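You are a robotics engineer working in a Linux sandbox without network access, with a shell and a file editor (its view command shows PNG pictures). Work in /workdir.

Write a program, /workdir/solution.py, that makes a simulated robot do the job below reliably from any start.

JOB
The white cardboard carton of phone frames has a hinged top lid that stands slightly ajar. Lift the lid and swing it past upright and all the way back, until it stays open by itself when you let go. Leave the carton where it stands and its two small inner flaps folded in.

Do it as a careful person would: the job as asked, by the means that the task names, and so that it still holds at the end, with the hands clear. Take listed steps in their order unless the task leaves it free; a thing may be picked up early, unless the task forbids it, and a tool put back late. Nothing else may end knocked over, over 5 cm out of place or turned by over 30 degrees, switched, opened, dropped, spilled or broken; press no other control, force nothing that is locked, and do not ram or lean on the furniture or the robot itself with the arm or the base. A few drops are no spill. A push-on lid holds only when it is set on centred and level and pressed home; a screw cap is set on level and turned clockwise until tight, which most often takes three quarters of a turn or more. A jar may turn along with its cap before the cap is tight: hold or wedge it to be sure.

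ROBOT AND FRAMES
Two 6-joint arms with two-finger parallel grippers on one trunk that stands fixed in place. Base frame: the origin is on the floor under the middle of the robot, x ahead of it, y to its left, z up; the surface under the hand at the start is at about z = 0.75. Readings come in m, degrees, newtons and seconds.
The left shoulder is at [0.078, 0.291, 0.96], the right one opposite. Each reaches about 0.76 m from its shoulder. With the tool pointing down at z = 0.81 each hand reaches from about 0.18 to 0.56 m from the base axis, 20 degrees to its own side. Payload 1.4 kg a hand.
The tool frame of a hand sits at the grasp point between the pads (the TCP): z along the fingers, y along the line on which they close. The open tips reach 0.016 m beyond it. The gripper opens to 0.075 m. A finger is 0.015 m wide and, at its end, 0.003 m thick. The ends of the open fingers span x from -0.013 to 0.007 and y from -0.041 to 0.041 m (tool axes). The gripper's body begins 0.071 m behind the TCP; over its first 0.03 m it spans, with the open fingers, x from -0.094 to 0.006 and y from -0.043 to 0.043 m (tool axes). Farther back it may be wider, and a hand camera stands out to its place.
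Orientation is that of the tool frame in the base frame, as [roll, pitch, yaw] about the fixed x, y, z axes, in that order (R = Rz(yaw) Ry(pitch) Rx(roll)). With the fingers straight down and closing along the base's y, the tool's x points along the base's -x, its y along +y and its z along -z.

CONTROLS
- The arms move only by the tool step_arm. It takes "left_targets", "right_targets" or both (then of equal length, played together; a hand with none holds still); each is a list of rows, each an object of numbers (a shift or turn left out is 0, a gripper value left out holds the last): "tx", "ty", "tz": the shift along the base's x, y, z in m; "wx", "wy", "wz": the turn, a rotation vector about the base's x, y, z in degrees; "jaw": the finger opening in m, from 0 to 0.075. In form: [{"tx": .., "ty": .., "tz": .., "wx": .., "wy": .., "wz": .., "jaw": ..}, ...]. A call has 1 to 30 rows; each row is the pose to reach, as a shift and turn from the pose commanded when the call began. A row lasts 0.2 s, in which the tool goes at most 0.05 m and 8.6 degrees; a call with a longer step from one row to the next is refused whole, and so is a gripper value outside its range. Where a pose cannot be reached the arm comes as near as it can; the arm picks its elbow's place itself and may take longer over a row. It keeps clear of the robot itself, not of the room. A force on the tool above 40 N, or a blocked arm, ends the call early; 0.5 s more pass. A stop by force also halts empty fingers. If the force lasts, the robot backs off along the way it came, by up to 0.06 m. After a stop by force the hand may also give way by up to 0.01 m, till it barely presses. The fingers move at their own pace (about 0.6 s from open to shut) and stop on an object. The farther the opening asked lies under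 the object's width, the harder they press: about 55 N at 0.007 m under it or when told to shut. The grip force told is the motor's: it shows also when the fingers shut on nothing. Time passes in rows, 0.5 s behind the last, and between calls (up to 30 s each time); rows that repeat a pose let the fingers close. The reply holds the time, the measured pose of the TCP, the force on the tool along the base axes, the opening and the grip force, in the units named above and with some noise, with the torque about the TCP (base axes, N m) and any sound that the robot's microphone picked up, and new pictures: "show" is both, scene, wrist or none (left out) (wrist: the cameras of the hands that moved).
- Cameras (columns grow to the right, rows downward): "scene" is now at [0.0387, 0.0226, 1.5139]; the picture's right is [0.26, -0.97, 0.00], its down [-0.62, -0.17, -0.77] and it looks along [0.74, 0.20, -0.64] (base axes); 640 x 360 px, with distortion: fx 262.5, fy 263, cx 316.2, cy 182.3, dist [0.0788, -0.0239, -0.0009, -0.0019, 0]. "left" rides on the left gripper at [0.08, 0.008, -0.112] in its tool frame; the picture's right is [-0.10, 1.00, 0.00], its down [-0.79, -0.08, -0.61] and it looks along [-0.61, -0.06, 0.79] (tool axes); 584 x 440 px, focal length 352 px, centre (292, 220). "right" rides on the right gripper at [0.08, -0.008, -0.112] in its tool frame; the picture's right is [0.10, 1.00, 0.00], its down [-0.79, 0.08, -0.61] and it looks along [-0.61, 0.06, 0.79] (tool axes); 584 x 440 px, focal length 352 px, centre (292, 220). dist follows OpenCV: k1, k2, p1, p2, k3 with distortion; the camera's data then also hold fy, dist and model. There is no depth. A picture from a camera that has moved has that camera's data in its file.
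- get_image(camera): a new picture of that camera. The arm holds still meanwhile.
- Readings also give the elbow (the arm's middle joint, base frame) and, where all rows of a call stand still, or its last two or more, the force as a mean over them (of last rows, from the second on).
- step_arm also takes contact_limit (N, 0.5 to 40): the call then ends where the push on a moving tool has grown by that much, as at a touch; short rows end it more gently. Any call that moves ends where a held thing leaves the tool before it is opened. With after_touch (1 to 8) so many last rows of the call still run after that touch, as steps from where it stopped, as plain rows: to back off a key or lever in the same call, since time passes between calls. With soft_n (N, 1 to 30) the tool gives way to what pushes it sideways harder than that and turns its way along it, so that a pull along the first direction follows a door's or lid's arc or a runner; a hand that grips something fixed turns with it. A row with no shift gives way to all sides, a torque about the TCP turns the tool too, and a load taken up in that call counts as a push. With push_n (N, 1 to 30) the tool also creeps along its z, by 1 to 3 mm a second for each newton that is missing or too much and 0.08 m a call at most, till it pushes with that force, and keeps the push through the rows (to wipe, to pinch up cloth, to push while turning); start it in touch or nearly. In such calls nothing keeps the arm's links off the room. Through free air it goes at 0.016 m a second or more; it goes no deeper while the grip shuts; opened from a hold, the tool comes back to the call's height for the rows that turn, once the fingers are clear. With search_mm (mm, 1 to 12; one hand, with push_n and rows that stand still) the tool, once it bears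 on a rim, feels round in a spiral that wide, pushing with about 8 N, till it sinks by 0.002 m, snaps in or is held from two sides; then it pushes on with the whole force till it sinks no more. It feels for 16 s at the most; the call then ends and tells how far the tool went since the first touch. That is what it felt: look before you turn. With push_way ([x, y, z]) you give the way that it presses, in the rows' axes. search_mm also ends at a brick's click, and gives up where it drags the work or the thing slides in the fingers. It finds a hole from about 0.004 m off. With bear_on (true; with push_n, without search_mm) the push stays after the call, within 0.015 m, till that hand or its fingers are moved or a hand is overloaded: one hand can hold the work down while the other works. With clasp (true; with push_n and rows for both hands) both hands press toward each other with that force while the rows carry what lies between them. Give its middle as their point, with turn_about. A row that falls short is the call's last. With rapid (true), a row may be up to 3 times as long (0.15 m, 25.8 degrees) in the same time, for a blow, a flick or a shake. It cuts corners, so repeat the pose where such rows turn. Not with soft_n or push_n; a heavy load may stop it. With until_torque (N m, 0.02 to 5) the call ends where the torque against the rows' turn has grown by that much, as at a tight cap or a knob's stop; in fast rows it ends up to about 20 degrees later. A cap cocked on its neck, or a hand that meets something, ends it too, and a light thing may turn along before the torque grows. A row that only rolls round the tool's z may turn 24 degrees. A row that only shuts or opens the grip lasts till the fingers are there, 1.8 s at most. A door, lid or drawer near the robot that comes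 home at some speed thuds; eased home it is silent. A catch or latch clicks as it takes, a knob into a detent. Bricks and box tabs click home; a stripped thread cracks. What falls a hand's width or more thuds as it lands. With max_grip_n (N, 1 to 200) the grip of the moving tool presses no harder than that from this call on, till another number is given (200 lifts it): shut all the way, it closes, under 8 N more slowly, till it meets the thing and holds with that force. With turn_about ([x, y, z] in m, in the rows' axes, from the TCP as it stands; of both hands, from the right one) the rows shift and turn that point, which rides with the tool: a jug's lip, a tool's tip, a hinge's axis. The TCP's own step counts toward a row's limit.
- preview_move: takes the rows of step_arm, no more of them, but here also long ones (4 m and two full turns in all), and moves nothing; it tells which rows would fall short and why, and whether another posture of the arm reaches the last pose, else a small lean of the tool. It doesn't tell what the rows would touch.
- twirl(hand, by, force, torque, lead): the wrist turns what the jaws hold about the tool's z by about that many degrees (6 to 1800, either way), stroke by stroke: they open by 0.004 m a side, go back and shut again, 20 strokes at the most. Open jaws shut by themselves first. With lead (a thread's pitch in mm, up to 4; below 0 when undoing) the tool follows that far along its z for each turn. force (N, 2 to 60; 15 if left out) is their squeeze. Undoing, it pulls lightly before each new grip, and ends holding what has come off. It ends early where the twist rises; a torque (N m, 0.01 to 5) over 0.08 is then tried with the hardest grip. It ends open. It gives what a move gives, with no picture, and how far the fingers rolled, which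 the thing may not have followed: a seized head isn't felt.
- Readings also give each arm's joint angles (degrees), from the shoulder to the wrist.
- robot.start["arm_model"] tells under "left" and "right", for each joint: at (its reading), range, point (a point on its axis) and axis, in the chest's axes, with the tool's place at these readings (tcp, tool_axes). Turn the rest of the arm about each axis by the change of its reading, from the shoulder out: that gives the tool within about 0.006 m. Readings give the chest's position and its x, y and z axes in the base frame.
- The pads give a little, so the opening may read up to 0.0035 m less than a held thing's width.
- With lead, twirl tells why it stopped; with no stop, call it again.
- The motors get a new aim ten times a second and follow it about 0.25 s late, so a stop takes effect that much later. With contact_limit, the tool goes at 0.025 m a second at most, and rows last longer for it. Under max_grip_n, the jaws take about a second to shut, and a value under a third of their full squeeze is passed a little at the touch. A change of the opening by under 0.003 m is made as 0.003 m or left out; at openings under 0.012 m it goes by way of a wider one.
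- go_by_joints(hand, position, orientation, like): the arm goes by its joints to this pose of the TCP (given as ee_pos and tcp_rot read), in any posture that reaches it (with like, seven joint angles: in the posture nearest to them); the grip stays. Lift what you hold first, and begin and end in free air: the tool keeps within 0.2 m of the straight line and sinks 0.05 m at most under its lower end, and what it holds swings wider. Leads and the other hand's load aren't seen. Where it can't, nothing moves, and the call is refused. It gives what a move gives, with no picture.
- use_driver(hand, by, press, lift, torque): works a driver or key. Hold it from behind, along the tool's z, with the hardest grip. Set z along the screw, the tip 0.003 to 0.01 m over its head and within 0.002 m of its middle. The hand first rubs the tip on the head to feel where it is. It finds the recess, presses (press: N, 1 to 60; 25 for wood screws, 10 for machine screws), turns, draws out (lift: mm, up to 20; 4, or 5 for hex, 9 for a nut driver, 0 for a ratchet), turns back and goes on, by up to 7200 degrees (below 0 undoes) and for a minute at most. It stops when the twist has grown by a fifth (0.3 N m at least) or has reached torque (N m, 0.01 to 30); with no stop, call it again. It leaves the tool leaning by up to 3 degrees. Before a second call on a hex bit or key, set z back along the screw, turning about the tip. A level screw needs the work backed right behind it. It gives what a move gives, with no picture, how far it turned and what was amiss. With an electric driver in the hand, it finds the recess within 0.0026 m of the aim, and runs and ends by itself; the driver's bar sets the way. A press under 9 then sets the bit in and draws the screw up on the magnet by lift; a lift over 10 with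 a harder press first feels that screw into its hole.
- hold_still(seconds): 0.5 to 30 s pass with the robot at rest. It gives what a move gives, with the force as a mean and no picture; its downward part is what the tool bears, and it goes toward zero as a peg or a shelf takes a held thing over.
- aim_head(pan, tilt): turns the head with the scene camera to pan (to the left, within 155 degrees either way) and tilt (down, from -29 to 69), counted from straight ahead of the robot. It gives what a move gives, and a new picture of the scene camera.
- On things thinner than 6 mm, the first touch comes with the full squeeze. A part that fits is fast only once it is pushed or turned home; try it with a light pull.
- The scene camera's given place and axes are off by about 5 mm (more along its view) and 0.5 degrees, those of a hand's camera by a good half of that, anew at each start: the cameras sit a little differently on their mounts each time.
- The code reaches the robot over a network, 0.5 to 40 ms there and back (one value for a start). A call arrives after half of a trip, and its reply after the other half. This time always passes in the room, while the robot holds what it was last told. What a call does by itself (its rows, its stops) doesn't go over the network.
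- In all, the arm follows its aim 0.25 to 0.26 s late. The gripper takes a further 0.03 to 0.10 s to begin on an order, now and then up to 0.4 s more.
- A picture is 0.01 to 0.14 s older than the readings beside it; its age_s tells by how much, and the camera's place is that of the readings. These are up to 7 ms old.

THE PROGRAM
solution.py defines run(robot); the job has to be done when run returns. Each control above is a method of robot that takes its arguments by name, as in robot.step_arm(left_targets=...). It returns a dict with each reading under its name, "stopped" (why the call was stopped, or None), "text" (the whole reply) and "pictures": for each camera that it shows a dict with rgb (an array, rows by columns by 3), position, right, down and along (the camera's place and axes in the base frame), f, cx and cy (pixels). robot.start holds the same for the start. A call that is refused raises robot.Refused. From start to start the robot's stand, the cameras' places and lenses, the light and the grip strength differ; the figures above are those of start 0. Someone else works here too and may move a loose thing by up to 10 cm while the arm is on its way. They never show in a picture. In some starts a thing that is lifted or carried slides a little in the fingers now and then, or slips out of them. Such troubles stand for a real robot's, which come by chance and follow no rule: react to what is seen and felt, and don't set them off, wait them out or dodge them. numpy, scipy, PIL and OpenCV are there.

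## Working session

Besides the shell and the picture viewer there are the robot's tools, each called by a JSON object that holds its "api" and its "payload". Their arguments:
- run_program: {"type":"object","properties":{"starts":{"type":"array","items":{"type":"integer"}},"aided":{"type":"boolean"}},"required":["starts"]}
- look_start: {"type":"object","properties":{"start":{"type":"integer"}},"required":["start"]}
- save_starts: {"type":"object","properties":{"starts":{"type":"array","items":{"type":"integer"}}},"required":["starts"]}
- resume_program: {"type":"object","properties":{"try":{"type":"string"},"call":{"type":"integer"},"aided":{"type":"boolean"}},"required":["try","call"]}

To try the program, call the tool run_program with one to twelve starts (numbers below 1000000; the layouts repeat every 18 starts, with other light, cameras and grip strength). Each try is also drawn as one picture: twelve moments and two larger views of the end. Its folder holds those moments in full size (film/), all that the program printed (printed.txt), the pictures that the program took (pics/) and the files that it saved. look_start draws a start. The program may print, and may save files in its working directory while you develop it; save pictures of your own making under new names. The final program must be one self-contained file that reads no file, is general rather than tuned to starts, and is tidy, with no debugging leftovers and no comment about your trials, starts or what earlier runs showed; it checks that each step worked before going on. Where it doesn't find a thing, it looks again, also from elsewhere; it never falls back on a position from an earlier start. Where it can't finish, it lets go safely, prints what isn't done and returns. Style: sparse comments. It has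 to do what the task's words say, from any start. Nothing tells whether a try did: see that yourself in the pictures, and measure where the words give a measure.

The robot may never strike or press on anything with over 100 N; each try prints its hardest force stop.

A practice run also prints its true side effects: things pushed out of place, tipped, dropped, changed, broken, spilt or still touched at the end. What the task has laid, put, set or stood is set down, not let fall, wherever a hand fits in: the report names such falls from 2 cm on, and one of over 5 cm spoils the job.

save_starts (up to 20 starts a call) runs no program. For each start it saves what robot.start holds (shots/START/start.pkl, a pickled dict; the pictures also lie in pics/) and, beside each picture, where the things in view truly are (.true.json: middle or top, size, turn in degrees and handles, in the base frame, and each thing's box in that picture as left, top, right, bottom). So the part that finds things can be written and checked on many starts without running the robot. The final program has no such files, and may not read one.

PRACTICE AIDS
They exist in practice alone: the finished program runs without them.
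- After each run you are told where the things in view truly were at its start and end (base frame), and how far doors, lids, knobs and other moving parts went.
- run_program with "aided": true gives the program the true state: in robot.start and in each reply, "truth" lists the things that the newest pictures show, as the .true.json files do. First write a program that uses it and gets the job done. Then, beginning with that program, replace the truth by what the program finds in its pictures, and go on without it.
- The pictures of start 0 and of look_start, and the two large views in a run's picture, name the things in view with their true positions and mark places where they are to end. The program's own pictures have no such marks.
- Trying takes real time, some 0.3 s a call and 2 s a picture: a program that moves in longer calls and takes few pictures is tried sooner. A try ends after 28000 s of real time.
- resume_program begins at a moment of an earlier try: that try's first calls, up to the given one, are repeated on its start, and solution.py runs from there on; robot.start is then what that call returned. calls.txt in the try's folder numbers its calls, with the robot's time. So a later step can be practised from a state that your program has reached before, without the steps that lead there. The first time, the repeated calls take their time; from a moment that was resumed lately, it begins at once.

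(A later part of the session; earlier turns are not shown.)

{"api": "run_program", "payload": {"starts": [10,13,15,17,0,1], "aided": true}}

```text
start 10: the program ran to its end; ended at 68 s after 37 calls; force stops 0; side effects: none; picture: runs/011_start10/film.png
truly, at the start (base frame, m): carton lid middle [0.671, 0.095, 0.852], turned to 18.0 degrees (shut 0.0, open 200.0); charging board middle [0.614, -0.216, 0.755], turned -90.0 degrees; SIM tray middle [0.637, -0.32, 0.755], turned -20.0 degrees; charging board middle [0.612, -0.195, 0.751], turned 110.0 degrees; charging board middle [0.628, -0.23, 0.751], turned 174.0 degrees; charging board middle [0.638, -0.251, 0.752], turned -74.0 degrees; charging board middle [0.629, -0.216, 0.753], turned -125.0 degrees; charging board middle [0.642, -0.242, 0.757], turned -1.0 degrees; SIM tray middle [0.649, -0.317, 0.755], turned -20.0 degrees; torn flex connector middle [0.647, -0.245, 0.759], turned 27.0 degrees; charging board middle [0.643, -0.237, 0.756], turned 149.0 degrees; SIM tray middle [0.65, -0.332, 0.753], turned -18.0 degrees; charging board middle [0.614, -0.164, 0.753], turned -57.0 degrees; charging board middle [0.625, -0.18, 0.757], turned 137.0 degrees; SIM tray middle [0.644, -0.205, 0.757], turned -109.0 degrees; charging board middle [0.664, -0.266, 0.755], turned -123.0 degrees
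truly, at the end (base frame, m): carton lid middle [0.669, 0.002, 0.82], turned to 200.0 degrees (shut 0.0, open 200.0); front carton flap middle [0.615, 0.093, 0.836], turned to -0.0 degrees (shut 0.0, open 190.0); clear bracket dish middle [0.66, 0.192, 0.763], turned -90.0 degrees; sleeved phone frame middle [0.671, 0.131, 0.792], turned -91.0 degrees; sleeved phone frame middle [0.671, 0.125, 0.792], turned -91.0 degrees; sleeved phone frame middle [0.672, 0.119, 0.792], turned -91.0 degrees; sleeved phone frame middle [0.672, 0.112, 0.792], turned -91.0 degrees; sleeved phone frame middle [0.672, 0.106, 0.794], turned -91.0 degrees; sleeved phone frame middle [0.67, 0.1, 0.791], turned -91.0 degrees; sleeved phone frame middle [0.67, 0.093, 0.794], turned -91.0 degrees; tweezer leg middle [0.719, 0.269, 0.817], turned to -0.0 degrees (shut 0.0, open 3.0); tweezers middle [0.719, 0.268, 0.81], turned -159.0 degrees; sleeved phone frame middle [0.67, 0.087, 0.791], turned -91.0 degrees; sleeved phone frame middle [0.669, 0.081, 0.794], turned -91.0 degrees; white carton middle [0.671, 0.093, 0.792], turned -91.0 degrees; sleeved phone frame middle [0.67, 0.075, 0.791], turned -91.0 degrees
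truly, parts that move: carton lid turns from 0 (shut) to 200 (open) degrees: 18 at the start, 18 to 200 on the way, 200 at the end; front carton flap turns from 0 (shut) to 190 (open) degrees: -0 at the start, -0 to -0 on the way, -0 at the end; turning tool caddy turns from 0 (shut) to 360 (open) degrees: 0 at the start, 0 to 0 on the way, 0 at the end; tweezer leg turns from 0 (shut) to 3 (open) degrees: -0 at the start, -0 to -0 on the way, -0 at the end; back carton flap turns from 0 (shut) to 190 (open) degrees: -0 at the start, -0 to -0 on the way, -0 at the end
The lid stays open at 200 degrees.

start 13: the program ran to its end; ended at 74 s after 42 calls; force stops 0; side effects: none; picture: runs/011_start13/film.png
truly, at the start (base frame, m): carton lid middle [0.671, 0.045, 0.852], turned to 18.0 degrees (shut 0.0, open 200.0); charging board middle [0.614, -0.266, 0.755], turned -90.0 degrees; charging board middle [0.612, -0.245, 0.751], turned 110.0 degrees; charging board middle [0.614, -0.214, 0.753], turned -57.0 degrees; charging board middle [0.628, -0.28, 0.751], turned 174.0 degrees; shield can middle [0.608, -0.196, 0.757], turned -140.0 degrees; charging board middle [0.629, -0.266, 0.753], turned -125.0 degrees; charging board middle [0.625, -0.23, 0.757], turned 137.0 degrees; charging board middle [0.605, -0.179, 0.754], turned -70.0 degrees; charging board middle [0.638, -0.301, 0.752], turned -74.0 degrees; charging board middle [0.642, -0.292, 0.757], turned -1.0 degrees; charging board middle [0.619, -0.193, 0.753], turned -91.0 degrees; charging board middle [0.643, -0.287, 0.756], turned 149.0 degrees; SIM tray middle [0.605, -0.167, 0.755], turned -20.0 degrees; torn flex connector middle [0.647, -0.295, 0.759], turned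 27.0 degrees; SIM tray middle [0.644, -0.255, 0.757], turned -109.0 degrees
truly, at the end (base frame, m): carton lid middle [0.669, -0.048, 0.82], turned to 200.0 degrees (shut 0.0, open 200.0); front carton flap middle [0.615, 0.043, 0.836], turned to -0.0 degrees (shut 0.0, open 190.0); clear bracket dish middle [0.66, 0.142, 0.763], turned -90.0 degrees; tweezer leg middle [0.719, 0.219, 0.817], turned to -0.0 degrees (shut 0.0, open 3.0); tweezers middle [0.719, 0.218, 0.81], turned -159.0 degrees; sleeved phone frame middle [0.671, 0.081, 0.792], turned -91.0 degrees; sleeved phone frame middle [0.671, 0.075, 0.792], turned -91.0 degrees; sleeved phone frame middle [0.672, 0.069, 0.792], turned -91.0 degrees; sleeved phone frame middle [0.672, 0.062, 0.792], turned -91.0 degrees; cracked phone middle [0.65, 0.372, 0.757], turned -98.0 degrees; sleeved phone frame middle [0.672, 0.056, 0.794], turned -91.0 degrees; sleeved phone frame middle [0.67, 0.05, 0.791], turned -91.0 degrees; sleeved phone frame middle [0.67, 0.043, 0.794], turned -91.0 degrees; sleeved phone frame middle [0.67, 0.037, 0.791], turned -91.0 degrees; sleeved phone frame middle [0.669, 0.031, 0.794], turned -91.0 degrees; white carton middle [0.671, 0.043, 0.792], turned -91.0 degrees
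truly, parts that move: carton lid turns from 0 (shut) to 200 (open) degrees: 18 at the start, 18 to 200 on the way, 200 at the end; front carton flap turns from 0 (shut) to 190 (open) degrees: -0 at the start, -0 to -0 on the way, -0 at the end; tweezer leg turns from 0 (shut) to 3 (open) degrees: -0 at the start, -0 to -0 on the way, -0 at the end; turning tool caddy turns from 0 (shut) to 360 (open) degrees: 0 at the start, 0 to 0 on the way, 0 at the end; pliers handle turns from 0 (shut) to 25 (open) degrees: 0 at the start, 0 to 0 on the way, 0 at the end; back carton flap turns from 0 (shut) to 190 (open) degrees: -0 at the start, -0 to -0 on the way, -0 at the end
Backing off: the carton has moved.
The lid stays open at 200 degrees.

start 15: the program ran to its end; ended at 303 s after 51 calls; force stops 0; side effects: none; picture: runs/011_start15/film.png
truly, at the start (base frame, m): carton lid middle [0.671, 0.045, 0.852], turned to 18.0 degrees (shut 0.0, open 200.0); SIM tray middle [0.593, -0.136, 0.751], turned -30.0 degrees; SIM tray middle [0.605, -0.167, 0.755], turned -20.0 degrees; charging board middle [0.605, -0.179, 0.754], turned -70.0 degrees; shield can middle [0.608, -0.196, 0.757], turned -140.0 degrees; front carton flap middle [0.615, 0.043, 0.836], turned to -0.0 degrees (shut 0.0, open 190.0); charging board middle [0.614, -0.214, 0.753], turned -57.0 degrees; charging board middle [0.619, -0.194, 0.753], turned -91.0 degrees; charging board middle [0.612, -0.245, 0.751], turned 110.0 degrees; charging board middle [0.625, -0.23, 0.757], turned 137.0 degrees; charging board middle [0.614, -0.266, 0.755], turned -90.0 degrees; SIM tray middle [0.635, -0.168, 0.755], turned 10.0 degrees; SIM tray middle [0.637, -0.207, 0.756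], turned -95.0 degrees; SIM tray middle [0.642, -0.185, 0.753], turned -47.0 degrees; SIM tray middle [0.644, -0.13, 0.751], turned -50.0 degrees; charging board middle [0.629, -0.266, 0.753], turned -125.0 degrees
truly, at the end (base frame, m): carton lid middle [0.671, -0.012, 0.885], turned to 101.4 degrees (shut 0.0, open 200.0); front carton flap middle [0.615, 0.042, 0.836], turned to -0.0 degrees (shut 0.0, open 190.0); clear bracket dish middle [0.66, 0.142, 0.763], turned -90.0 degrees; tweezer leg middle [0.719, 0.218, 0.817], turned to -0.0 degrees (shut 0.0, open 3.0); sleeved phone frame middle [0.671, 0.081, 0.792], turned -91.0 degrees; sleeved phone frame middle [0.671, 0.075, 0.792], turned -91.0 degrees; sleeved phone frame middle [0.672, 0.068, 0.792], turned -91.0 degrees; cracked phone middle [0.65, 0.372, 0.757], turned -98.0 degrees; sleeved phone frame middle [0.672, 0.062, 0.792], turned -91.0 degrees; sleeved phone frame middle [0.672, 0.056, 0.794], turned -91.0 degrees; sleeved phone frame middle [0.67, 0.049, 0.791], turned -91.0 degrees; sleeved phone frame middle [0.67, 0.043, 0.794], turned -91.0 degrees; sleeved phone frame middle [0.67, 0.03, 0.794], turned -91.0 degrees; white carton middle [0.671, 0.043, 0.792], turned -91.0 degrees; sleeved phone frame middle [0.67, 0.024, 0.791], turned -90.0 degrees; sleeved phone frame middle [0.672, 0.018, 0.793], turned -91.0 degrees
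truly, parts that move: carton lid turns from 0 (shut) to 200 (open) degrees: 18 at the start, 18 to 101.4 on the way, 101.4 at the end; front carton flap turns from 0 (shut) to 190 (open) degrees: -0 at the start, -0 to -0 on the way, -0 at the end; tweezer leg turns from 0 (shut) to 3 (open) degrees: -0 at the start, -0 to -0 on the way, -0 at the end; back carton flap turns from 0 (shut) to 190 (open) degrees: -0 at the start, -0 to -0 on the way, -0 at the end; tweezer leg turns from 0 (shut) to 3 (open) degrees: -0 at the start, -0 to -0 on the way, -0 at the end; tweezer leg turns from 0 (shut) to 3 (open) degrees: -0 at the start, -0 to -0 on the way, -0 at the end
Backing off: injected.
Backing off: the carton is not to be seen.
Backing off: the carton is not to be seen.
Backing off: the carton is not to be seen.
Backing off: the carton is not to be seen.
Not done: the lid is not open all the way.

start 17: the program ran to its end; ended at 81 s after 45 calls; force stops 0; side effects: none; picture: runs/011_start17/film.png
truly, at the start (base frame, m): carton lid middle [0.671, 0.045, 0.852], turned to 18.0 degrees (shut 0.0, open 200.0); charging board middle [0.614, -0.266, 0.755], turned -90.0 degrees; charging board middle [0.612, -0.245, 0.751], turned 110.0 degrees; charging board middle [0.628, -0.28, 0.751], turned 174.0 degrees; charging board middle [0.614, -0.214, 0.753], turned -57.0 degrees; charging board middle [0.629, -0.266, 0.753], turned -125.0 degrees; shield can middle [0.608, -0.196, 0.757], turned -140.0 degrees; charging board middle [0.625, -0.23, 0.757], turned 137.0 degrees; charging board middle [0.638, -0.301, 0.752], turned -74.0 degrees; charging board middle [0.605, -0.179, 0.754], turned -70.0 degrees; charging board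 middle [0.642, -0.292, 0.757], turned -1.0 degrees; charging board middle [0.643, -0.287, 0.756], turned 149.0 degrees; charging board middle [0.619, -0.193, 0.753], turned -91.0 degrees; torn flex connector middle [0.647, -0.295, 0.759], turned 27.0 degrees; SIM tray middle [0.605, -0.167, 0.755], turned -20.0 degrees; SIM tray middle [0.637, -0.37, 0.755], turned -20.0 degrees
truly, at the end (base frame, m): carton lid middle [0.669, -0.048, 0.82], turned to 200.0 degrees (shut 0.0, open 200.0); front carton flap middle [0.615, 0.043, 0.836], turned to -0.0 degrees (shut 0.0, open 190.0); clear bracket dish middle [0.66, 0.142, 0.763], turned -90.0 degrees; tweezer leg middle [0.719, 0.219, 0.817], turned to -0.0 degrees (shut 0.0, open 3.0); tweezers middle [0.719, 0.218, 0.81], turned -159.0 degrees; sleeved phone frame middle [0.671, 0.081, 0.792], turned -91.0 degrees; sleeved phone frame middle [0.671, 0.075, 0.792], turned -91.0 degrees; sleeved phone frame middle [0.672, 0.069, 0.792], turned -91.0 degrees; sleeved phone frame middle [0.672, 0.062, 0.792], turned -91.0 degrees; cracked phone middle [0.65, 0.372, 0.757], turned -98.0 degrees; sleeved phone frame middle [0.672, 0.056, 0.794], turned -91.0 degrees; sleeved phone frame middle [0.67, 0.05, 0.791], turned -91.0 degrees; sleeved phone frame middle [0.67, 0.043, 0.794], turned -91.0 degrees; sleeved phone frame middle [0.67, 0.037, 0.791], turned -91.0 degrees; sleeved phone frame middle [0.669, 0.031, 0.794], turned -91.0 degrees; white carton middle [0.671, 0.043, 0.792], turned -91.0 degrees
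truly, parts that move: carton lid turns from 0 (shut) to 200 (open) degrees: 18 at the start, 18 to 200 on the way, 200 at the end; front carton flap turns from 0 (shut) to 190 (open) degrees: -0 at the start, -0 to -0 on the way, -0 at the end; tweezer leg turns from 0 (shut) to 3 (open) degrees: -0 at the start, -0 to -0 on the way, -0 at the end; back carton flap turns from 0 (shut) to 190 (open) degrees: -0 at the start, -0 to -0 on the way, -0 at the end
Backing off: the carton has moved.
The lid stays open at 201 degrees.

start 0: the program ran to its end; ended at 82 s after 45 calls; force stops 0; side effects: none; picture: runs/011_start0/film.png
truly, at the start (base frame, m): carton lid middle [0.621, 0.095, 0.852], turned to 18.0 degrees (shut 0.0, open 200.0); side key middle [0.571, -0.335, 0.753], turned -77.0 degrees; charging board middle [0.564, -0.216, 0.755], turned -90.0 degrees; SIM tray middle [0.587, -0.32, 0.755], turned -20.0 degrees; charging board middle [0.578, -0.23, 0.751], turned 174.0 degrees; charging board middle [0.588, -0.251, 0.752], turned -74.0 degrees; charging board middle [0.562, -0.195, 0.751], turned 110.0 degrees; charging board middle [0.592, -0.242, 0.757], turned -1.0 degrees; charging board middle [0.579, -0.216, 0.753], turned -125.0 degrees; SIM tray middle [0.599, -0.317, 0.755], turned -20.0 degrees; torn flex connector middle [0.597, -0.245, 0.759], turned 27.0 degrees; charging board middle [0.593, -0.237, 0.756], turned 149.0 degrees; SIM tray middle [0.6, -0.332, 0.753], turned -18.0 degrees; charging board middle [0.575, -0.18, 0.757], turned 137.0 degrees; charging board middle [0.564, -0.164, 0.753], turned -57.0 degrees; SIM tray middle [0.594, -0.205, 0.757], turned -109.0 degrees
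truly, at the end (base frame, m): carton lid middle [0.619, 0.001, 0.823], turned to 196.6 degrees (shut 0.0, open 200.0); front carton flap middle [0.565, 0.093, 0.836], turned to -0.0 degrees (shut 0.0, open 190.0); sleeved phone frame middle [0.621, 0.131, 0.792], turned -91.0 degrees; sleeved phone frame middle [0.621, 0.125, 0.792], turned -91.0 degrees; clear bracket dish middle [0.61, 0.192, 0.763], turned -90.0 degrees; sleeved phone frame middle [0.622, 0.119, 0.792], turned -91.0 degrees; sleeved phone frame middle [0.622, 0.112, 0.792], turned -91.0 degrees; sleeved phone frame middle [0.622, 0.106, 0.794], turned -91.0 degrees; tweezer leg middle [0.669, 0.269, 0.817], turned to -0.0 degrees (shut 0.0, open 3.0); tweezers middle [0.669, 0.268, 0.81], turned -159.0 degrees; sleeved phone frame middle [0.62, 0.1, 0.791], turned -91.0 degrees; sleeved phone frame middle [0.62, 0.093, 0.794], turned -91.0 degrees; sleeved phone frame middle [0.62, 0.087, 0.791], turned -91.0 degrees; sleeved phone frame middle [0.619, 0.081, 0.794], turned -91.0 degrees; white carton middle [0.621, 0.093, 0.792], turned -91.0 degrees; sleeved phone frame middle [0.62, 0.075, 0.791], turned -91.0 degrees
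truly, parts that move: carton lid turns from 0 (shut) to 200 (open) degrees: 18 at the start, 18 to 196.6 on the way, 196.6 at the end; front carton flap turns from 0 (shut) to 190 (open) degrees: -0 at the start, -0 to -0 on the way, -0 at the end; tweezer leg turns from 0 (shut) to 3 (open) degrees: -0 at the start, -0 to -0 on the way, -0 at the end; back carton flap turns from 0 (shut) to 190 (open) degrees: -0 at the start, -0 to -0 on the way, -0 at the end; turning tool caddy turns from 0 (shut) to 360 (open) degrees: 0 at the start, 0 to 0 on the way, 0 at the end
Backing off: injected.
The lid stays open at 198 degrees.

start 1: the program ran to its end; ended at 84 s after 46 calls; force stops 0; side effects: none; picture: runs/011_start1/film.png
truly, at the start (base frame, m): carton lid middle [0.671, 0.095, 0.852], turned to 18.0 degrees (shut 0.0, open 200.0); front carton flap middle [0.615, 0.093, 0.836], turned to -0.0 degrees (shut 0.0, open 190.0); SIM tray middle [0.593, -0.086, 0.751], turned -30.0 degrees; sleeved phone frame middle [0.671, 0.131, 0.792], turned -91.0 degrees; SIM tray middle [0.605, -0.117, 0.755], turned -20.0 degrees; charging board middle [0.605, -0.129, 0.754], turned -70.0 degrees; shield can middle [0.608, -0.146, 0.757], turned -140.0 degrees; clear bracket dish middle [0.66, 0.192, 0.763], turned -90.0 degrees; white carton middle [0.671, 0.093, 0.792], turned -91.0 degrees
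truly, at the end (base frame, m): carton lid middle [0.669, 0.002, 0.82], turned to 200.0 degrees (shut 0.0, open 200.0); front carton flap middle [0.615, 0.093, 0.836], turned to -0.0 degrees (shut 0.0, open 190.0); clear bracket dish middle [0.66, 0.192, 0.763], turned -90.0 degrees; sleeved phone frame middle [0.671, 0.131, 0.792], turned -91.0 degrees; sleeved phone frame middle [0.671, 0.125, 0.792], turned -91.0 degrees; sleeved phone frame middle [0.672, 0.119, 0.792], turned -91.0 degrees; sleeved phone frame middle [0.672, 0.112, 0.792], turned -91.0 degrees; sleeved phone frame middle [0.672, 0.106, 0.794], turned -91.0 degrees; sleeved phone frame middle [0.67, 0.1, 0.791], turned -91.0 degrees; sleeved phone frame middle [0.67, 0.093, 0.794], turned -91.0 degrees; sleeved phone frame middle [0.67, 0.087, 0.791], turned -91.0 degrees; tweezer leg middle [0.719, 0.268, 0.817], turned to -0.0 degrees (shut 0.0, open 3.0); tweezers middle [0.719, 0.268, 0.81], turned -159.0 degrees; sleeved phone frame middle [0.669, 0.081, 0.794], turned -91.0 degrees; white carton middle [0.671, 0.093, 0.792], turned -91.0 degrees; sleeved phone frame middle [0.67, 0.074, 0.791], turned -91.0 degrees
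truly, parts that move: carton lid turns from 0 (shut) to 200 (open) degrees: 18 at the start, 18 to 200 on the way, 200 at the end; front carton flap turns from 0 (shut) to 190 (open) degrees: -0 at the start, -0 to -0 on the way, -0 at the end; tweezer leg turns from 0 (shut) to 3 (open) degrees: -0 at the start, -0 to -0 on the way, -0 at the end; back carton flap turns from 0 (shut) to 190 (open) degrees: -0 at the start, -0 to -0 on the way, -0 at the end
Backing off: injected.
The lid stays open at 200 degrees.
```

```bash
cd /workdir && for s in 13 17 0 1; do echo == $s; cut -c1-110 runs/011_start$s/notes.txt; done; echo == 15; head -24 runs/011_start15/notes.txt | cut -c1-110; ls runs/011_start15/pics | grep scene.png | head -4
```

```text
== 13
survey 18.0 0.62 [ 0.5878 -0.0014  0.836 ] -0.37 | true 18.0 [0.671, 0.043, 0.792]
look 0.33 [-78.5 110.3 112.4] [-26.2 -67.8  -3.7] -1.26 2.61 0.51 | true 18.0 [0.671, 0.043, 0.792]
look 0.62 [-63.2  33.7 120. ] [-37.5 -56.7  -7.7] 2.36 19.79 0.42 | true 18.0 [0.671, 0.043, 0.792]
look 0.75 [-73.5  45.6  90.6] [-25.7  -5.8  11.1] 0.2 17.24 0.76 | true 18.0 [0.671, 0.043, 0.792]
look 0.66 [-64.2  62.2  49.2] [-0.2  3.8 -0.9] 0.36 18.27 0.78 | true 18.0 [0.671, 0.043, 0.792]
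look 0.63 [-19.3  62.2   7.7] [ 0.4  0.3 -0.1] 0.08 18.41 0.6 | true 18.0 [0.671, 0.043, 0.792]
look 0.64 [10.5 63.   8.6] [-0.8 -0.3  1.2] 0.12 18.44 0.64 | true 18.0 [0.671, 0.043, 0.792]
look 0.69 [16.4 42.7 20.3] [-0.4 -3.   1.3] 0.02 37.1 0.63 | true 36.6 [0.671, 0.043, 0.792]
look 0.74 [-49.9 -44.5  18.3] [-1.6 -0.6  2.4] 0.35 174.5 0.61 | true 172.9 [0.671, 0.043, 0.792]
pressed 196.0 [-1.   0.2 -1.9] | true 198.0 [0.671, 0.043, 0.792]
look 0.76 [-46.6 -42.3  21.8] [-3.3  0.2  0.6] -1.11 200.66 0.68 | true 200.0 [0.671, 0.043, 0.792]
look 0.71 [-102.2  -21.4  123.1] [ 5.4 -0.4 -6.2] 1.29 200.43 0.72 | true 200.0 [0.671, 0.043, 0.792]
== 17
survey 18.0 0.7 [ 0.5777 -0.0028  0.836 ] 0.27 | true 18.0 [0.671, 0.043, 0.792]
look 0.76 [-116.1   38.8  102.3] [14.8  2.1  5.2] -4.12 17.72 0.79 | true 18.0 [0.671, 0.043, 0.792]
look 0.5 [-53.8  54.9   5.2] [-10.6   8.7  40.2] -6.39 4.48 0.16 | true 18.0 [0.671, 0.043, 0.792]
look 0.73 [-170.8   -4.6  156.1] [ 69.6  42.6 -40.4] -4.07 17.28 0.79 | true 18.0 [0.671, 0.043, 0.792]
look 0.76 [-102.7  -19.8  113.1] [ 0.6  0.2 -0.6] -4.13 17.63 0.78 | true 18.0 [0.671, 0.043, 0.792]
look 0.63 [-64.9  67.7  46.2] [ 0.4 -4.4 -1.5] -1.79 17.85 0.68 | true 18.0 [0.671, 0.043, 0.792]
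look 0.66 [-20.7  57.3   9.4] [2.  4.7 1.3] -3.76 18.37 0.7 | true 18.0 [0.671, 0.043, 0.792]
look 0.66 [10.2 63.3  9.9] [-0.9  0.5  0.4] -3.85 18.31 0.66 | true 18.0 [0.671, 0.043, 0.792]
look 0.66 [18.7 44.5 19.4] [-1.1 -3.1  1. ] -4.14 37.12 0.68 | true 36.7 [0.671, 0.043, 0.792]
look 0.74 [-48.4 -44.5  23.6] [-2.5 -0.9  1. ] -3.9 175.67 0.58 | true 174.2 [0.671, 0.043, 0.792]
pressed 196.0 [-0.5 -0.2 -0.6] | true 197.3 [0.671, 0.043, 0.792]
look 0.77 [-47.6 -37.2  20.6] [-1.9  0.2  1. ] -5.07 200.78 0.72 | true 200.0 [0.671, 0.043, 0.792]
look 0.69 [-97.9 -24.2 118.8] [2.2 2.2 0.6] -4.68 200.53 0.71 | true 200.0 [0.671, 0.043, 0.792]
== 0
survey 18.0 0.63 [0.5434 0.0469 0.836 ] -0.25 | true 18.0 [0.621, 0.093, 0.792]
look 0.71 [-107.    35.5  113.7] [ 4.5  5.3 -6.1] 0.3 17.57 0.82 | true 18.0 [0.621, 0.093, 0.792]
look 0.62 [-69.8  61.4  48.4] [ 4.5  0.8 -3.6] -0.26 18.45 0.79 | true 18.0 [0.621, 0.093, 0.792]
look 0.56 [-16.9  63.7  10.3] [-0.4 -0.8 -0.5] -0.22 18.53 0.46 | true 18.0 [0.621, 0.093, 0.792]
look 0.48 [11.  62.   7.6] [-0.7 -0.3  1.6] -0.75 18.33 0.52 | true 18.0 [0.621, 0.093, 0.792]
look 0.58 [16.8 44.8 23.5] [-0.9 -2.4  0.3] -0.48 38.8 0.65 | true 38.4 [0.621, 0.093, 0.792]
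look 0.68 [-96.8  36.  115.6] [-0.   1.   2.9] 1.44 129.25 0.66 | true 128.6 [0.621, 0.093, 0.792]
look 0.71 [-67.2  -9.6  52.3] [1.2 0.4 0.1] 0.87 130.05 0.11 | true 128.6 [0.621, 0.093, 0.792]
look 0.67 [-46.5 -45.6  25. ] [-4.9 -0.2  0.7] 0.56 170.47 0.57 | true 169.4 [0.621, 0.093, 0.792]
pressed 196.0 [ 2.2 -1.   2.9] | true 196.6 [0.621, 0.093, 0.792]
look 0.71 [-46.  -38.9  24.2] [-3.6  0.1  0.5] -1.1 196.87 0.6 | true 196.6 [0.621, 0.093, 0.792]
look 0.72 [-102.8  -26.   115.3] [4.5 4.2 0.3] 0.43 197.57 0.69 | true 196.6 [0.621, 0.093, 0.792]
== 1
survey 18.0 0.61 [0.6097 0.0554 0.836 ] -0.25 | true 18.0 [0.671, 0.093, 0.792]
look 0.73 [-80.7  54.3  89. ] [-20.2 -12.9  22.3] -0.02 17.36 0.75 | true 18.0 [0.671, 0.093, 0.792]
look 0.64 [-61.1  57.7  39.8] [-5.6  6.3  2.7] -0.24 18.33 0.73 | true 18.0 [0.671, 0.093, 0.792]
look 0.57 [-18.1  61.8  11. ] [0.3 0.9 0.4] -0.78 18.52 0.75 | true 18.0 [0.671, 0.093, 0.792]
look 0.66 [10.5 63.   7.9] [-0.6  0.6  0.7] -0.87 18.42 0.72 | true 18.0 [0.671, 0.093, 0.792]
look 0.6 [16.  46.3 22.2] [ 0.6 -4.6  1. ] -0.86 39.31 0.69 | true 38.7 [0.671, 0.093, 0.792]
look 0.63 [-107.1   43.1  117.6] [ 6.3 -3.9 -6. ] 0.25 77.15 0.41 | true 78.2 [0.671, 0.093, 0.792]
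look 0.68 [-50.2  29.6  48.5] [-6.9  4.   5.9] -1.23 77.86 0.51 | true 78.2 [0.671, 0.093, 0.792]
look 0.7 [-54.  -38.4  26. ] [ 3.2 -6.5 -2.7] 0.24 168.13 0.6 | true 167.1 [0.671, 0.093, 0.792]
pressed 196.0 [-0.1  0.8 -2.3] | true 198.4 [0.671, 0.093, 0.792]
look 0.73 [-47.8 -40.7  23.4] [-3.  -0.1  0.5] -0.8 200.36 0.72 | true 200.0 [0.671, 0.093, 0.792]
look 0.67 [-99.4 -27.9 119. ] [ 2.8  3.4 -0.3] -0.16 200.46 0.71 | true 200.0 [0.671, 0.093, 0.792]
== 15
survey 18.0 0.61 [ 0.6124 -0.0071  0.836 ] -0.95 | true 18.0 [0.671, 0.043, 0.792]
look 0.69 [-88.9  38.9 115.4] [-13.7   3.9  -6.2] -3.16 17.73 0.8 | true 18.0 [0.671, 0.043, 0.792]
look 0.65 [-68.   61.5  46.9] [ 2.7  0.8 -4.4] -0.99 18.29 0.8 | true 18.0 [0.671, 0.043, 0.792]
look 0.6 [-18.   60.9  10.8] [0.4 1.  0.3] -1.29 18.62 0.73 | true 18.0 [0.671, 0.043, 0.792]
look 0.61 [10.4 61.5 11. ] [-0.5  0.4  0.1] -1.23 18.63 0.73 | true 18.0 [0.671, 0.043, 0.792]
look 0.61 [17.3 45.1 17. ] [-1.4 -2.5  1.8] -1.53 32.94 0.72 | true 32.4 [0.671, 0.043, 0.792]
survey 32.94 0.22 [0.5657 0.3522 0.836 ] 4.83 | true 101.4 [0.671, 0.043, 0.792]
survey 18.0 0.25 [0.5675 0.3548 0.836 ] -1.27 | true 101.4 [0.671, 0.043, 0.792]
survey 45.0 0.21 [0.5643 0.3535 0.836 ] 4.18 | true 101.4 [0.671, 0.043, 0.792]
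survey 70.0 0.2 [ 0.6474 -0.0079  0.836 ] -1.87 | true 101.4 [0.671, 0.043, 0.792]
survey 115.0 0.18 [0.7623 0.3272 0.836 ] 2.83 | true 101.4 [0.671, 0.043, 0.792]
survey 140.0 0.19 [ 0.6317 -0.0084  0.836 ] -1.62 | true 101.4 [0.671, 0.043, 0.792]
survey 165.0 0.22 [0.5671 0.3546 0.836 ] 5.66 | true 101.4 [0.671, 0.043, 0.792]
survey 197.0 0.22 [ 0.6564 -0.0053  0.836 ] -3.9 | true 101.4 [0.671, 0.043, 0.792]
survey 32.94 0.19 [ 0.6337 -0.0049  0.836 ] 2.18 | true 101.4 None
survey 18.0 0.22 [ 0.6536 -0.0053  0.836 ] 0.26 | true 101.4 None
survey 45.0 0.19 [ 0.6569 -0.0023  0.836 ] 20.69 | true 101.4 None
survey 70.0 0.21 [ 0.6453 -0.0056  0.836 ] -3.17 | true 101.4 None
survey 115.0 0.19 [ 0.6142 -0.0037  0.836 ] -0.25 | true 101.4 None
survey 140.0 0.18 [ 0.6305 -0.0044  0.836 ] -2.87 | true 101.4 None
survey 165.0 0.21 [ 0.6311 -0.0053  0.836 ] -2.3 | true 101.4 None
survey 197.0 0.22 [ 0.6556 -0.0026  0.836 ] -4.77 | true 101.4 None
survey 32.94 0.21 [0.5459 0.3575 0.836 ] -4.65 | true 101.4 None
survey 18.0 0.22 [ 0.6551 -0.0084  0.836 ] 8.3 | true 101.4 None
000_scene.png
004_scene.png
031_scene.png
034_scene.png
```

View /workdir/runs/011_start10/film.png

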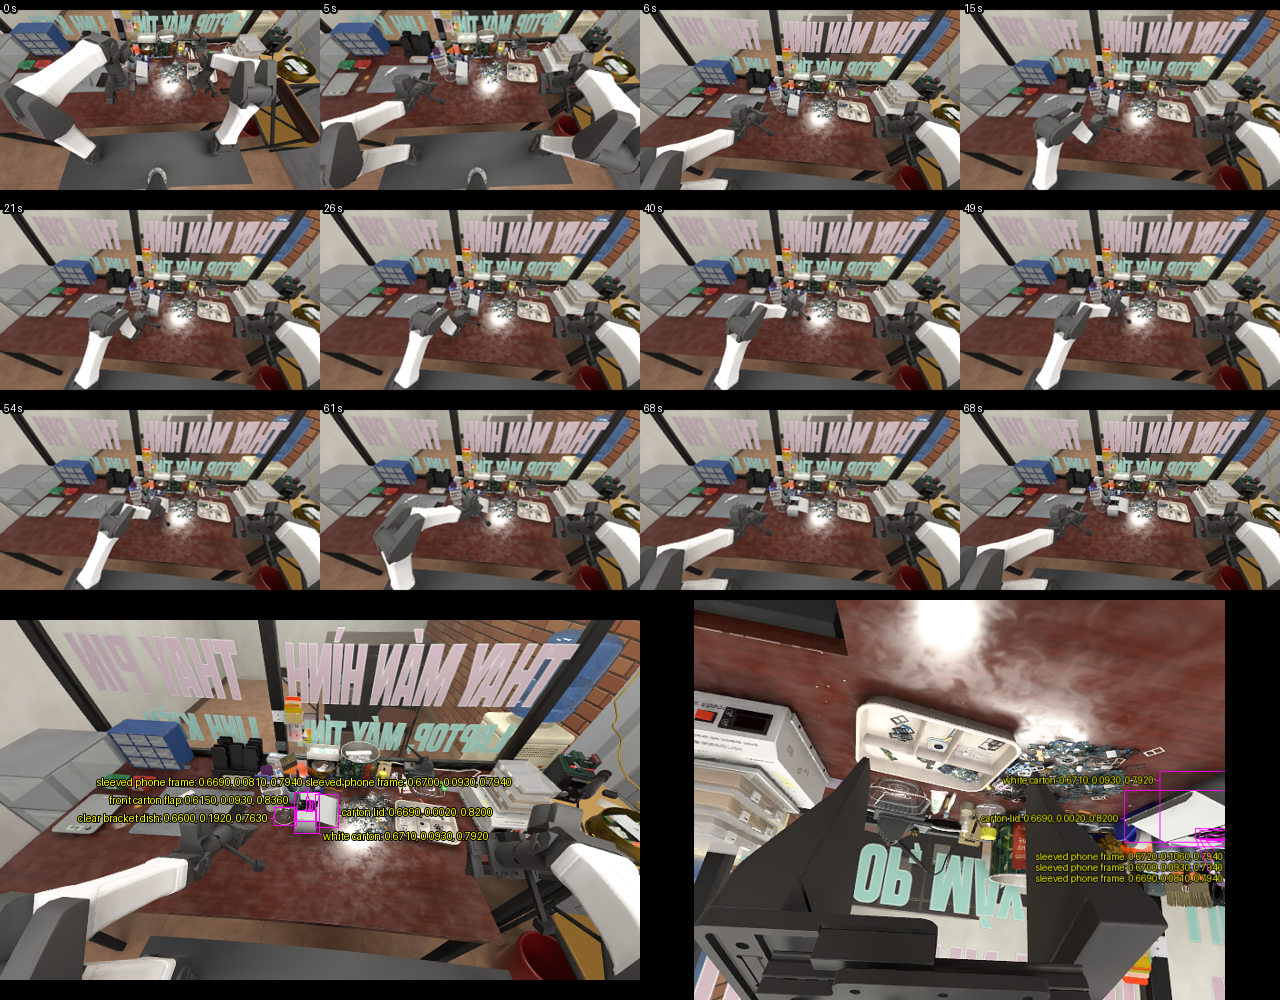

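```bash
cd /workdir && cat vis.txt ctl.txt | grep -v 'note(' > solution.py && python3 -m pyflakes solution.py 2>/dev/null; awk 'length>120' solution.py; wc -l solution.py; sed -n '125,440p' solution.py
```

```text
494 solution.py
        points, ahead, inside = (part @ axes.transpose(0, 2, 1) + origins[:, None] for part in model)
        return self.edge(points, ahead) * self.plain(inside)


def along_edges(corners, count):
    """Points on the polyline through the corners, each with a neighbour farther along."""
    a, b = corners[:-1, None], corners[1:, None]
    share = np.linspace(0.08, 0.92, count)[:, None]
    return [(a + (b - a) * s).reshape(-1, corners.shape[1]) for s in (share, share + 0.02)]


def face_model(count):
    corners = np.array([(0, 0, 0), (0, WIDTH, 0), (0, WIDTH, -HEIGHT), (0, 0, -HEIGHT), (0, 0, 0)])
    share = np.linspace(0.13, 0.87, 4)
    return along_edges(corners, count) + [np.array([(0, a * WIDTH, -b * HEIGHT) for a in share for b in share])]


def lid_model(angle, count):
    corners = about_hinge(np.array([0, 0, 1, 1, 0]) * LENGTH, np.array([0, 1, 1, 0, 0]) * LID_WIDTH, angle, CARD)
    along, out = np.meshgrid(np.linspace(0.1, 0.9, 5) * LENGTH, np.linspace(0.15, 0.85, 4) * LID_WIDTH)
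    return along_edges(corners, count) + [about_hinge(along.ravel(), out.ravel(), angle, CARD)]


def whole_model(lid, face_count, lid_count):
    return [np.vstack(pair) for pair in zip(face_model(face_count), lid_model(lid, lid_count))]


def find_on_table(view, lid):
    """The best standing pose of the carton, with its lid at about this angle, in front of the robot."""
    x, y = np.meshgrid(np.arange(0.36, 0.80, 0.005), np.arange(-0.30, 0.40, 0.004))
    spots = np.stack([x.ravel(), y.ravel(), np.full(x.size, TABLE_Z + HEIGHT)], -1)
    probes = np.array([(0, a, b) for a in (-0.025, 0.025) for b in (-0.02, -0.05)])
    spots = spots[np.argsort(-view.plain(spots[:, None] + probes))[:6000]]
    model = whole_model(lid, 5, 7)

    def posed(poses):
        axes = Rotation.from_euler("z", poses[:, 3:], degrees=True).as_matrix()
        return poses[:, :3] - axes[:, :, 1] * WIDTH / 2, axes

    layers = [np.c_[spots, np.full(len(spots), yaw)] for yaw in range(-42, 43, 6)]
    poses, scores = np.vstack(layers), np.concatenate([view.match(*posed(p), model) for p in layers])
    rng = np.random.default_rng(0)
    for spread in (1, 0.5, 0.25):
        poses = np.repeat(poses[np.argsort(-scores)[:40]], 30, 0)
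        poses += rng.normal(size=poses.shape) * [0.003, 0.002, 0, 2.5] * spread
        scores = view.match(*posed(poses), model)
    origins, axes = posed(poses)
    return Carton(origins[scores.argmax()], axes[scores.argmax()], scores.max())


def displaced(carton, changes):
    """Origins and axes after shifts and turns about the middle of the near face."""
    axes = Rotation.from_rotvec(changes[..., 3:6]).as_matrix() @ carton.axes
    return carton.world(FACE_MIDDLE) + changes[..., :3] - axes @ FACE_MIDDLE, axes


def snap(view, guess, change, spread, model):
    """Pull a model onto the picture's edges; change holds its shift, its turn and the lid's angle."""
    for span in (8, 5, 3, 2):
        carton = Carton(*displaced(guess, change))
        px, normal = view.lines(*map(carton.world, model(change[6])[:2]))
        offsets = np.arange(-span, span + 0.1, 0.5)
        trail = px[:, None] + offsets[:, None] * normal[:, None]
        step = view.contrast(trail, normal[:, None]) * view.sample(view.shown, trail)
        pick = np.arange(len(px)), (np.sqrt(step) * np.exp(-0.5 * (offsets / span) ** 2)).argmax(1)
        weight = np.sqrt(step[pick] / (step[pick] + 1.5)) * (view.sample(view.shown, px) > 0.9)

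        def misfit(d):
            off = view.project(Carton(*displaced(guess, d)).world(model(d[6])[0])) - trail[pick]
            off = (off * normal).sum(-1) * weight
            return np.r_[off / np.sqrt(1 + (off / (0.35 * span)) ** 2), (d - change * np.eye(7)[6]) / spread]

        change = least_squares(misfit, change, x_scale=spread, max_nfev=10).x
    return change


def search(soft, guess, changes, spread, model, rng):
    """The changes of pose, sharpened by chance variations, that suit a blurred picture best."""
    scores = soft.match(*displaced(guess, changes), model)
    for share in (0.25, 0.12):
        changes = np.repeat(changes[np.argsort(-scores)[:60]], 40, 0)
        changes += rng.normal(size=changes.shape) * spread * share * [1, 1, 1, 2, 2, 2, 0]
        scores = soft.match(*displaced(guess, changes), model)
    return changes[np.argsort(-scores)]


def find_near(view, soft, guess, doubt):
    """The carton, its lid's angle and how clear that is, given a pose that is off by about doubt (m)."""
    rng = np.random.default_rng(0)
    spread = np.array([doubt] * 3 + [np.radians(4)] * 3 + [5])
    face, finds = face_model(20), []
    starts = search(soft, guess, rng.normal(size=(20000, 7)) * spread * 1.2, spread, face_model(8), rng)
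    for change in starts[:24:3]:
        change = snap(view, guess, change, spread, lambda lid: face)
        change[6] = lid_angle(view, Carton(*displaced(guess, change)))
        change = snap(view, guess, change, spread, lambda lid: whole_model(lid, 20, 16))
        origins, axes = displaced(guess, change[None])
        fit, clear = (view.match(origins, axes, model)[0] for model in (face, lid_model(change[6], 16)))
        finds.append((Carton(origins[0], axes[0], fit), change[6], clear))
    return max(finds, key=lambda find: 2 * find[0].fit + find[2])


def apex_votes(view):
    """How well each shift of the dark point of the shut fingers fits a hand's picture."""
    points, ahead = along_edges(POINT_OUTLINE, 6)
    way = (ahead - points) / np.linalg.norm(ahead - points, axis=1, keepdims=True)
    outward = np.stack([way[:, 1], -way[:, 0]], -1)
    px = APEX + APEX_SHIFTS[:, None] + points
    inner, outer = view.sample(view.lab, px - 2 * outward), view.sample(view.lab, px + 2 * outward)
    step = np.linalg.norm(outer - inner, axis=-1) * (outer[..., 0] > inner[..., 0] - 3)
    dark = 1 / (1 + (inner[..., 0] / 35) ** 6 + (np.hypot(inner[..., 1], inner[..., 2]) / 9) ** 4)
    return (dark * step / (step + 12)).mean(-1)


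def lid_angle(view, carton):
    """The angle at which the lid's near edge and free edge fit the picture best."""
    angles = np.arange(5.0, 206, 0.5)[:, None, None]
    out = np.linspace(0.25, 0.96, 24) * LID_WIDTH
    slack = np.array([-0.0007, 0, 0.0007])[:, None, None] * Z
    near = view.edge(*(carton.world(about_hinge(0, r, angles, CARD) + slack) for r in (out, out + 0.002)))
    along = np.linspace(0.03, 0.5, 12) * LENGTH
    width = LID_WIDTH + np.linspace(-0.003, 0.003, 7)[:, None]
    free = view.edge(*(carton.world(about_hinge(x, width, angles, CARD)) for x in (along, along + 0.004)))
    score = near.max(-1) + near.mean(-1) + 0.5 * free.max(-1)
    return angles.ravel()[score.argmax()]


def flaps_folded(view, carton):
    """Seen from above the near end, folded flaps are light and leave the dark middle open."""
    along = np.arange(0.015, 0.14, 0.002)
    points = along[:, None, None] * X + np.linspace(0.015, 0.06, 10)[:, None] * Y + CARD * Z
    light = np.median(view.sample(view.lab, view.project(carton.world(points)))[..., 0], axis=1)
    dark = along[light < 0.55 * np.median(light[:8])]
    return len(dark) > 0 and abs(dark[0] - FLAP_LENGTH) < 0.016 and dark[-1] > LENGTH - FLAP_LENGTH - 0.025


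class Trouble(Exception):
    pass


def pointing(yaw, dip, roll):
    """Tool axes with the fingers heading along yaw and dipped; at roll 0 the camera hangs below."""
    return turn(Z, yaw) @ turn(Y, dip) @ turn(X, roll) @ turn(Y, 90)


# Places of the left fingertips, and aims of the head (pan, tilt), from which the head sees the table.
LOOKOUTS = [((0.45, 0.22, 0.96), (5, 45)), ((0.42, 0.40, 0.98), (15, 52)), ((0.42, 0.40, 0.98), (-10, 42))]
RIGHT_PARK = np.array([0.35, -0.40, 0.96])
ENTRY_RADIUS, ENTRY_DEPTH = 0.063, 0.01


class Job:
    """The carton is kept in the frame of the hand's readings, so that their error cancels near it."""

    def __init__(self, robot):
        self.robot, self.reading = robot, robot.start
        self.carton, self.lid = None, AJAR
        self.votes = np.zeros(len(APEX_SHIFTS))

    def pose(self, hand="left"):
        axes = Rotation.from_euler("xyz", self.reading[hand + "_tcp_rot"], degrees=True).as_matrix()
        return np.array(self.reading[hand + "_ee_pos"]) + axes @ TIP, axes

    def tip(self):
        return self.carton.local(self.pose()[0])

    def move(self, goals, step, hand="left", **grip):
        """Lead the fingertips through (point, axes) goals, counted from where the hand is read."""
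        tip, axes = self.pose(hand)
        poses = [(tip - axes @ TIP, axes)]
        for point, goal in goals:
            swing = Rotation.from_matrix(goal @ axes.T).as_rotvec()
            count = int(max(np.linalg.norm(point - tip) / step, np.degrees(np.linalg.norm(swing)) / 7)) + 1
            for share in np.arange(1, count + 1) / count:
                between = Rotation.from_rotvec(swing * share).as_matrix() @ axes
                poses.append((tip + (point - tip) * share - between @ TIP, between))
            tip, axes = point, goal
        poses.append(poses[-1])
        for first in range(0, len(poses) - 1, 30):
            (start, frame), *rest = poses[first:first + 31]
            rows = [np.r_[p - start, Rotation.from_matrix(a @ frame.T).as_rotvec(degrees=True)] for p, a in rest]
            rows = [dict(zip(("tx", "ty", "tz", "wx", "wy", "wz"), row.tolist()), **grip) for row in rows]
            self.reading = self.robot.step_arm(**{hand + "_targets": rows})
            if self.reading["stopped"]:
                raise Trouble(f"the {hand} arm was stopped ({self.reading['stopped']})")
        if np.linalg.norm(self.pose(hand)[0] - tip) > 0.035:
            raise Trouble(f"the {hand} hand fell short of its goal")

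    def goal(self, point, angle):
        """A pose at a point of the carton frame, with the hand turned to suit this stage of the sweep."""
        yaw, dip, roll = (np.interp(angle, (40, 170), ends) for ends in ((0, -18), (14, 35), (-80, -60)))
        return self.carton.world(np.array(point)), pointing(self.carton.yaw + yaw, dip, roll)

    def on_arc(self, angle, depth=None):
        """The sweep stays well inside the tuck flap on the lid's free edge."""
        radius = np.interp(angle, (10, 35, 120, 170), (ENTRY_RADIUS, 0.052, 0.054, 0.06))
        if depth is None:
            depth = np.interp(angle, (10, 25, 40), (ENTRY_DEPTH, 0.013, 0.018))
        return self.goal(about_hinge(depth, radius, angle), angle)

    def park_right(self):
        self.move([(RIGHT_PARK, pointing(0, 60, 0))], 0.04, "right")

    def park_left(self, place=LOOKOUTS[0][0]):
        self.move([(np.array(place), pointing(-10, 25, -70))], 0.04, jaw=0.0)

    def withdraw(self):
        """Straight back out of the carton, then up; the arm sinks a little as it turns round."""
        tip, axes = self.pose()
        if self.carton is not None and self.tip()[2] < 0.09:
            back = tip - self.carton.axes[:, 0] * max(self.tip()[0] + 0.05, 0.01) + 0.012 * Z
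            self.move([(tip + 0.008 * Z, axes), (back, axes), (back + (0.1 - self.tip()[2]) * Z, axes)], 0.015)

    def survey(self):
        for place, (pan, tilt) in LOOKOUTS:
            self.park_left(place)
            self.reading = self.robot.aim_head(pan=pan, tilt=tilt)
            view = View(self.reading["pictures"]["scene"], 0.6)
            for lid in dict.fromkeys((self.lid, AJAR, 45, 70, 115, 140, 165, OPEN_AIM)):
                found = find_on_table(view, lid)
                if found.fit > 0.42:
                    self.carton, self.lid = found, lid
                    return
        raise Trouble("the carton is not to be seen")

    def look(self, doubt=0.007, need_lid=True):
        """Measure the carton and its lid from the left hand; the fingers' own image trues the camera."""
        picture = self.robot.get_image(camera="left")["pictures"]["left"]
        view, soft = View(picture, 1.0), View(picture, 2.5, 2.0)
        hidden = cv2.fillPoly(np.zeros(view.shown.shape, np.uint8), [GRIPPER_OUTLINE], 1)
        view.shown = soft.shown = 1 - cv2.dilate(hidden, np.ones((15, 33), np.uint8)).astype(np.float32)
        self.votes += apex_votes(view)
        shift = (APEX_SHIFTS[self.votes.argmax()] / view.focal * APEX_DEPTH) @ view.axes[:2]
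        view.position = soft.position = view.position - shift
        seen, lid, clear = find_near(view, soft, self.carton, doubt)
        tip, expected = self.pose()[0], self.carton
        if seen.fit < 0.38 or abs(seen.yaw - expected.yaw) > 12:
            raise Trouble("the carton is not where it was seen")
        self.carton = Carton(tip - expected.axes @ seen.local(tip), expected.axes)
        if np.linalg.norm(self.carton.origin - expected.origin) > 3 * doubt:
            raise Trouble("the carton has moved")
        if clear > 0.25:
            self.lid = lid
        elif need_lid:
            raise Trouble("the lid is not to be made out")
        return view, seen

    def hover(self):
        """Look from above the near end, on the lid's side first."""
        first, second = (0.04, -0.02) if self.lid < 140 else (-0.02, 0.04)
        self.move([self.goal((-0.10, first, 0.11), 170)], 0.035)
        with suppress(Trouble):
            return self.look(0.015)
        self.move([self.goal((-0.10, second, 0.11), 170)], 0.035)
        return self.look(0.015)

    def locate(self):
        if self.carton is not None:
            with suppress(Trouble):
                self.hover()
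                return
        self.survey()
        self.hover()

    def creep(self, point):
        """Advance in short steps, each of which corrects the drift that joint friction causes."""
        for _ in range(20):
            tip = self.tip()
            ahead, aside = point[0] - tip[0], np.abs(point - tip)[1:]
            in_line = aside[0] < 0.005 and aside[1] < 0.003
            if ahead < 0.0015 and (in_line or tip[0] > 0):
                return
            advance = min(ahead, 0.005) if in_line or not -0.009 < tip[0] < 0.002 else 0.0
            self.move([self.goal((tip[0] + advance, *point[1:]), 0)], 0.006)
        raise Trouble("the fingertips don't settle in line with the gap")

    def enter_gap(self):
        """Slip the fingertips under the lid, mid-way between it and the flap, and start it rising."""
        ajar = self.lid
        if ajar < 7:
            raise Trouble("the gap under the lid is too narrow for the fingertips")
        gap = about_hinge(0, ENTRY_RADIUS, min(0.46 * ajar, 14))
        self.move([self.goal(gap + (-0.085, 0, 0.06), 0), self.goal(gap + (-0.065, 0, 0.035), 0)], 0.02)
        self.look(0.01)
        self.move([self.goal(gap + (-0.05, 0, 0.012), 0), self.goal(gap + (-0.028, 0, 0.002), 0)], 0.01)
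        self.creep(gap - 0.018 * X)
        self.look()
        self.creep(gap + ENTRY_DEPTH * X)
        self.look()
        if self.tip()[0] < 0.004 or abs(self.tip()[2] - gap[2]) > 0.008:
            raise Trouble("the fingertips missed the gap")
        self.move([self.on_arc(ajar + 7), self.on_arc(ajar + 27)], 0.008)
        self.look()
        if self.lid < ajar + 8:
            raise Trouble("the lid did not rise with the fingers")
        return ajar + 27

    def get_behind_lid(self):
        angle = self.lid - 25
        self.move([self.on_arc(angle, -0.06)], 0.02)
        self.look(0.01, need_lid=False)
        self.move([self.on_arc(angle, -0.015)], 0.015)
        self.move([self.on_arc(angle)], 0.01)
        return angle

    def stand_back(self, angle):
        self.move([self.on_arc(angle - 25), self.on_arc(140, -0.05)], 0.015)
        self.look(0.01)

    def sweep(self, start):
        for first, last in ((start, 100), (max(start, 100), 135), (max(start, 135), 165)):
            if first < last:
                self.move([self.on_arc(a) for a in np.linspace(first, last, 7)[1:]], 0.012)
        self.stand_back(165)
        if self.lid < 135:
            raise Trouble("the lid did not swing over")
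```

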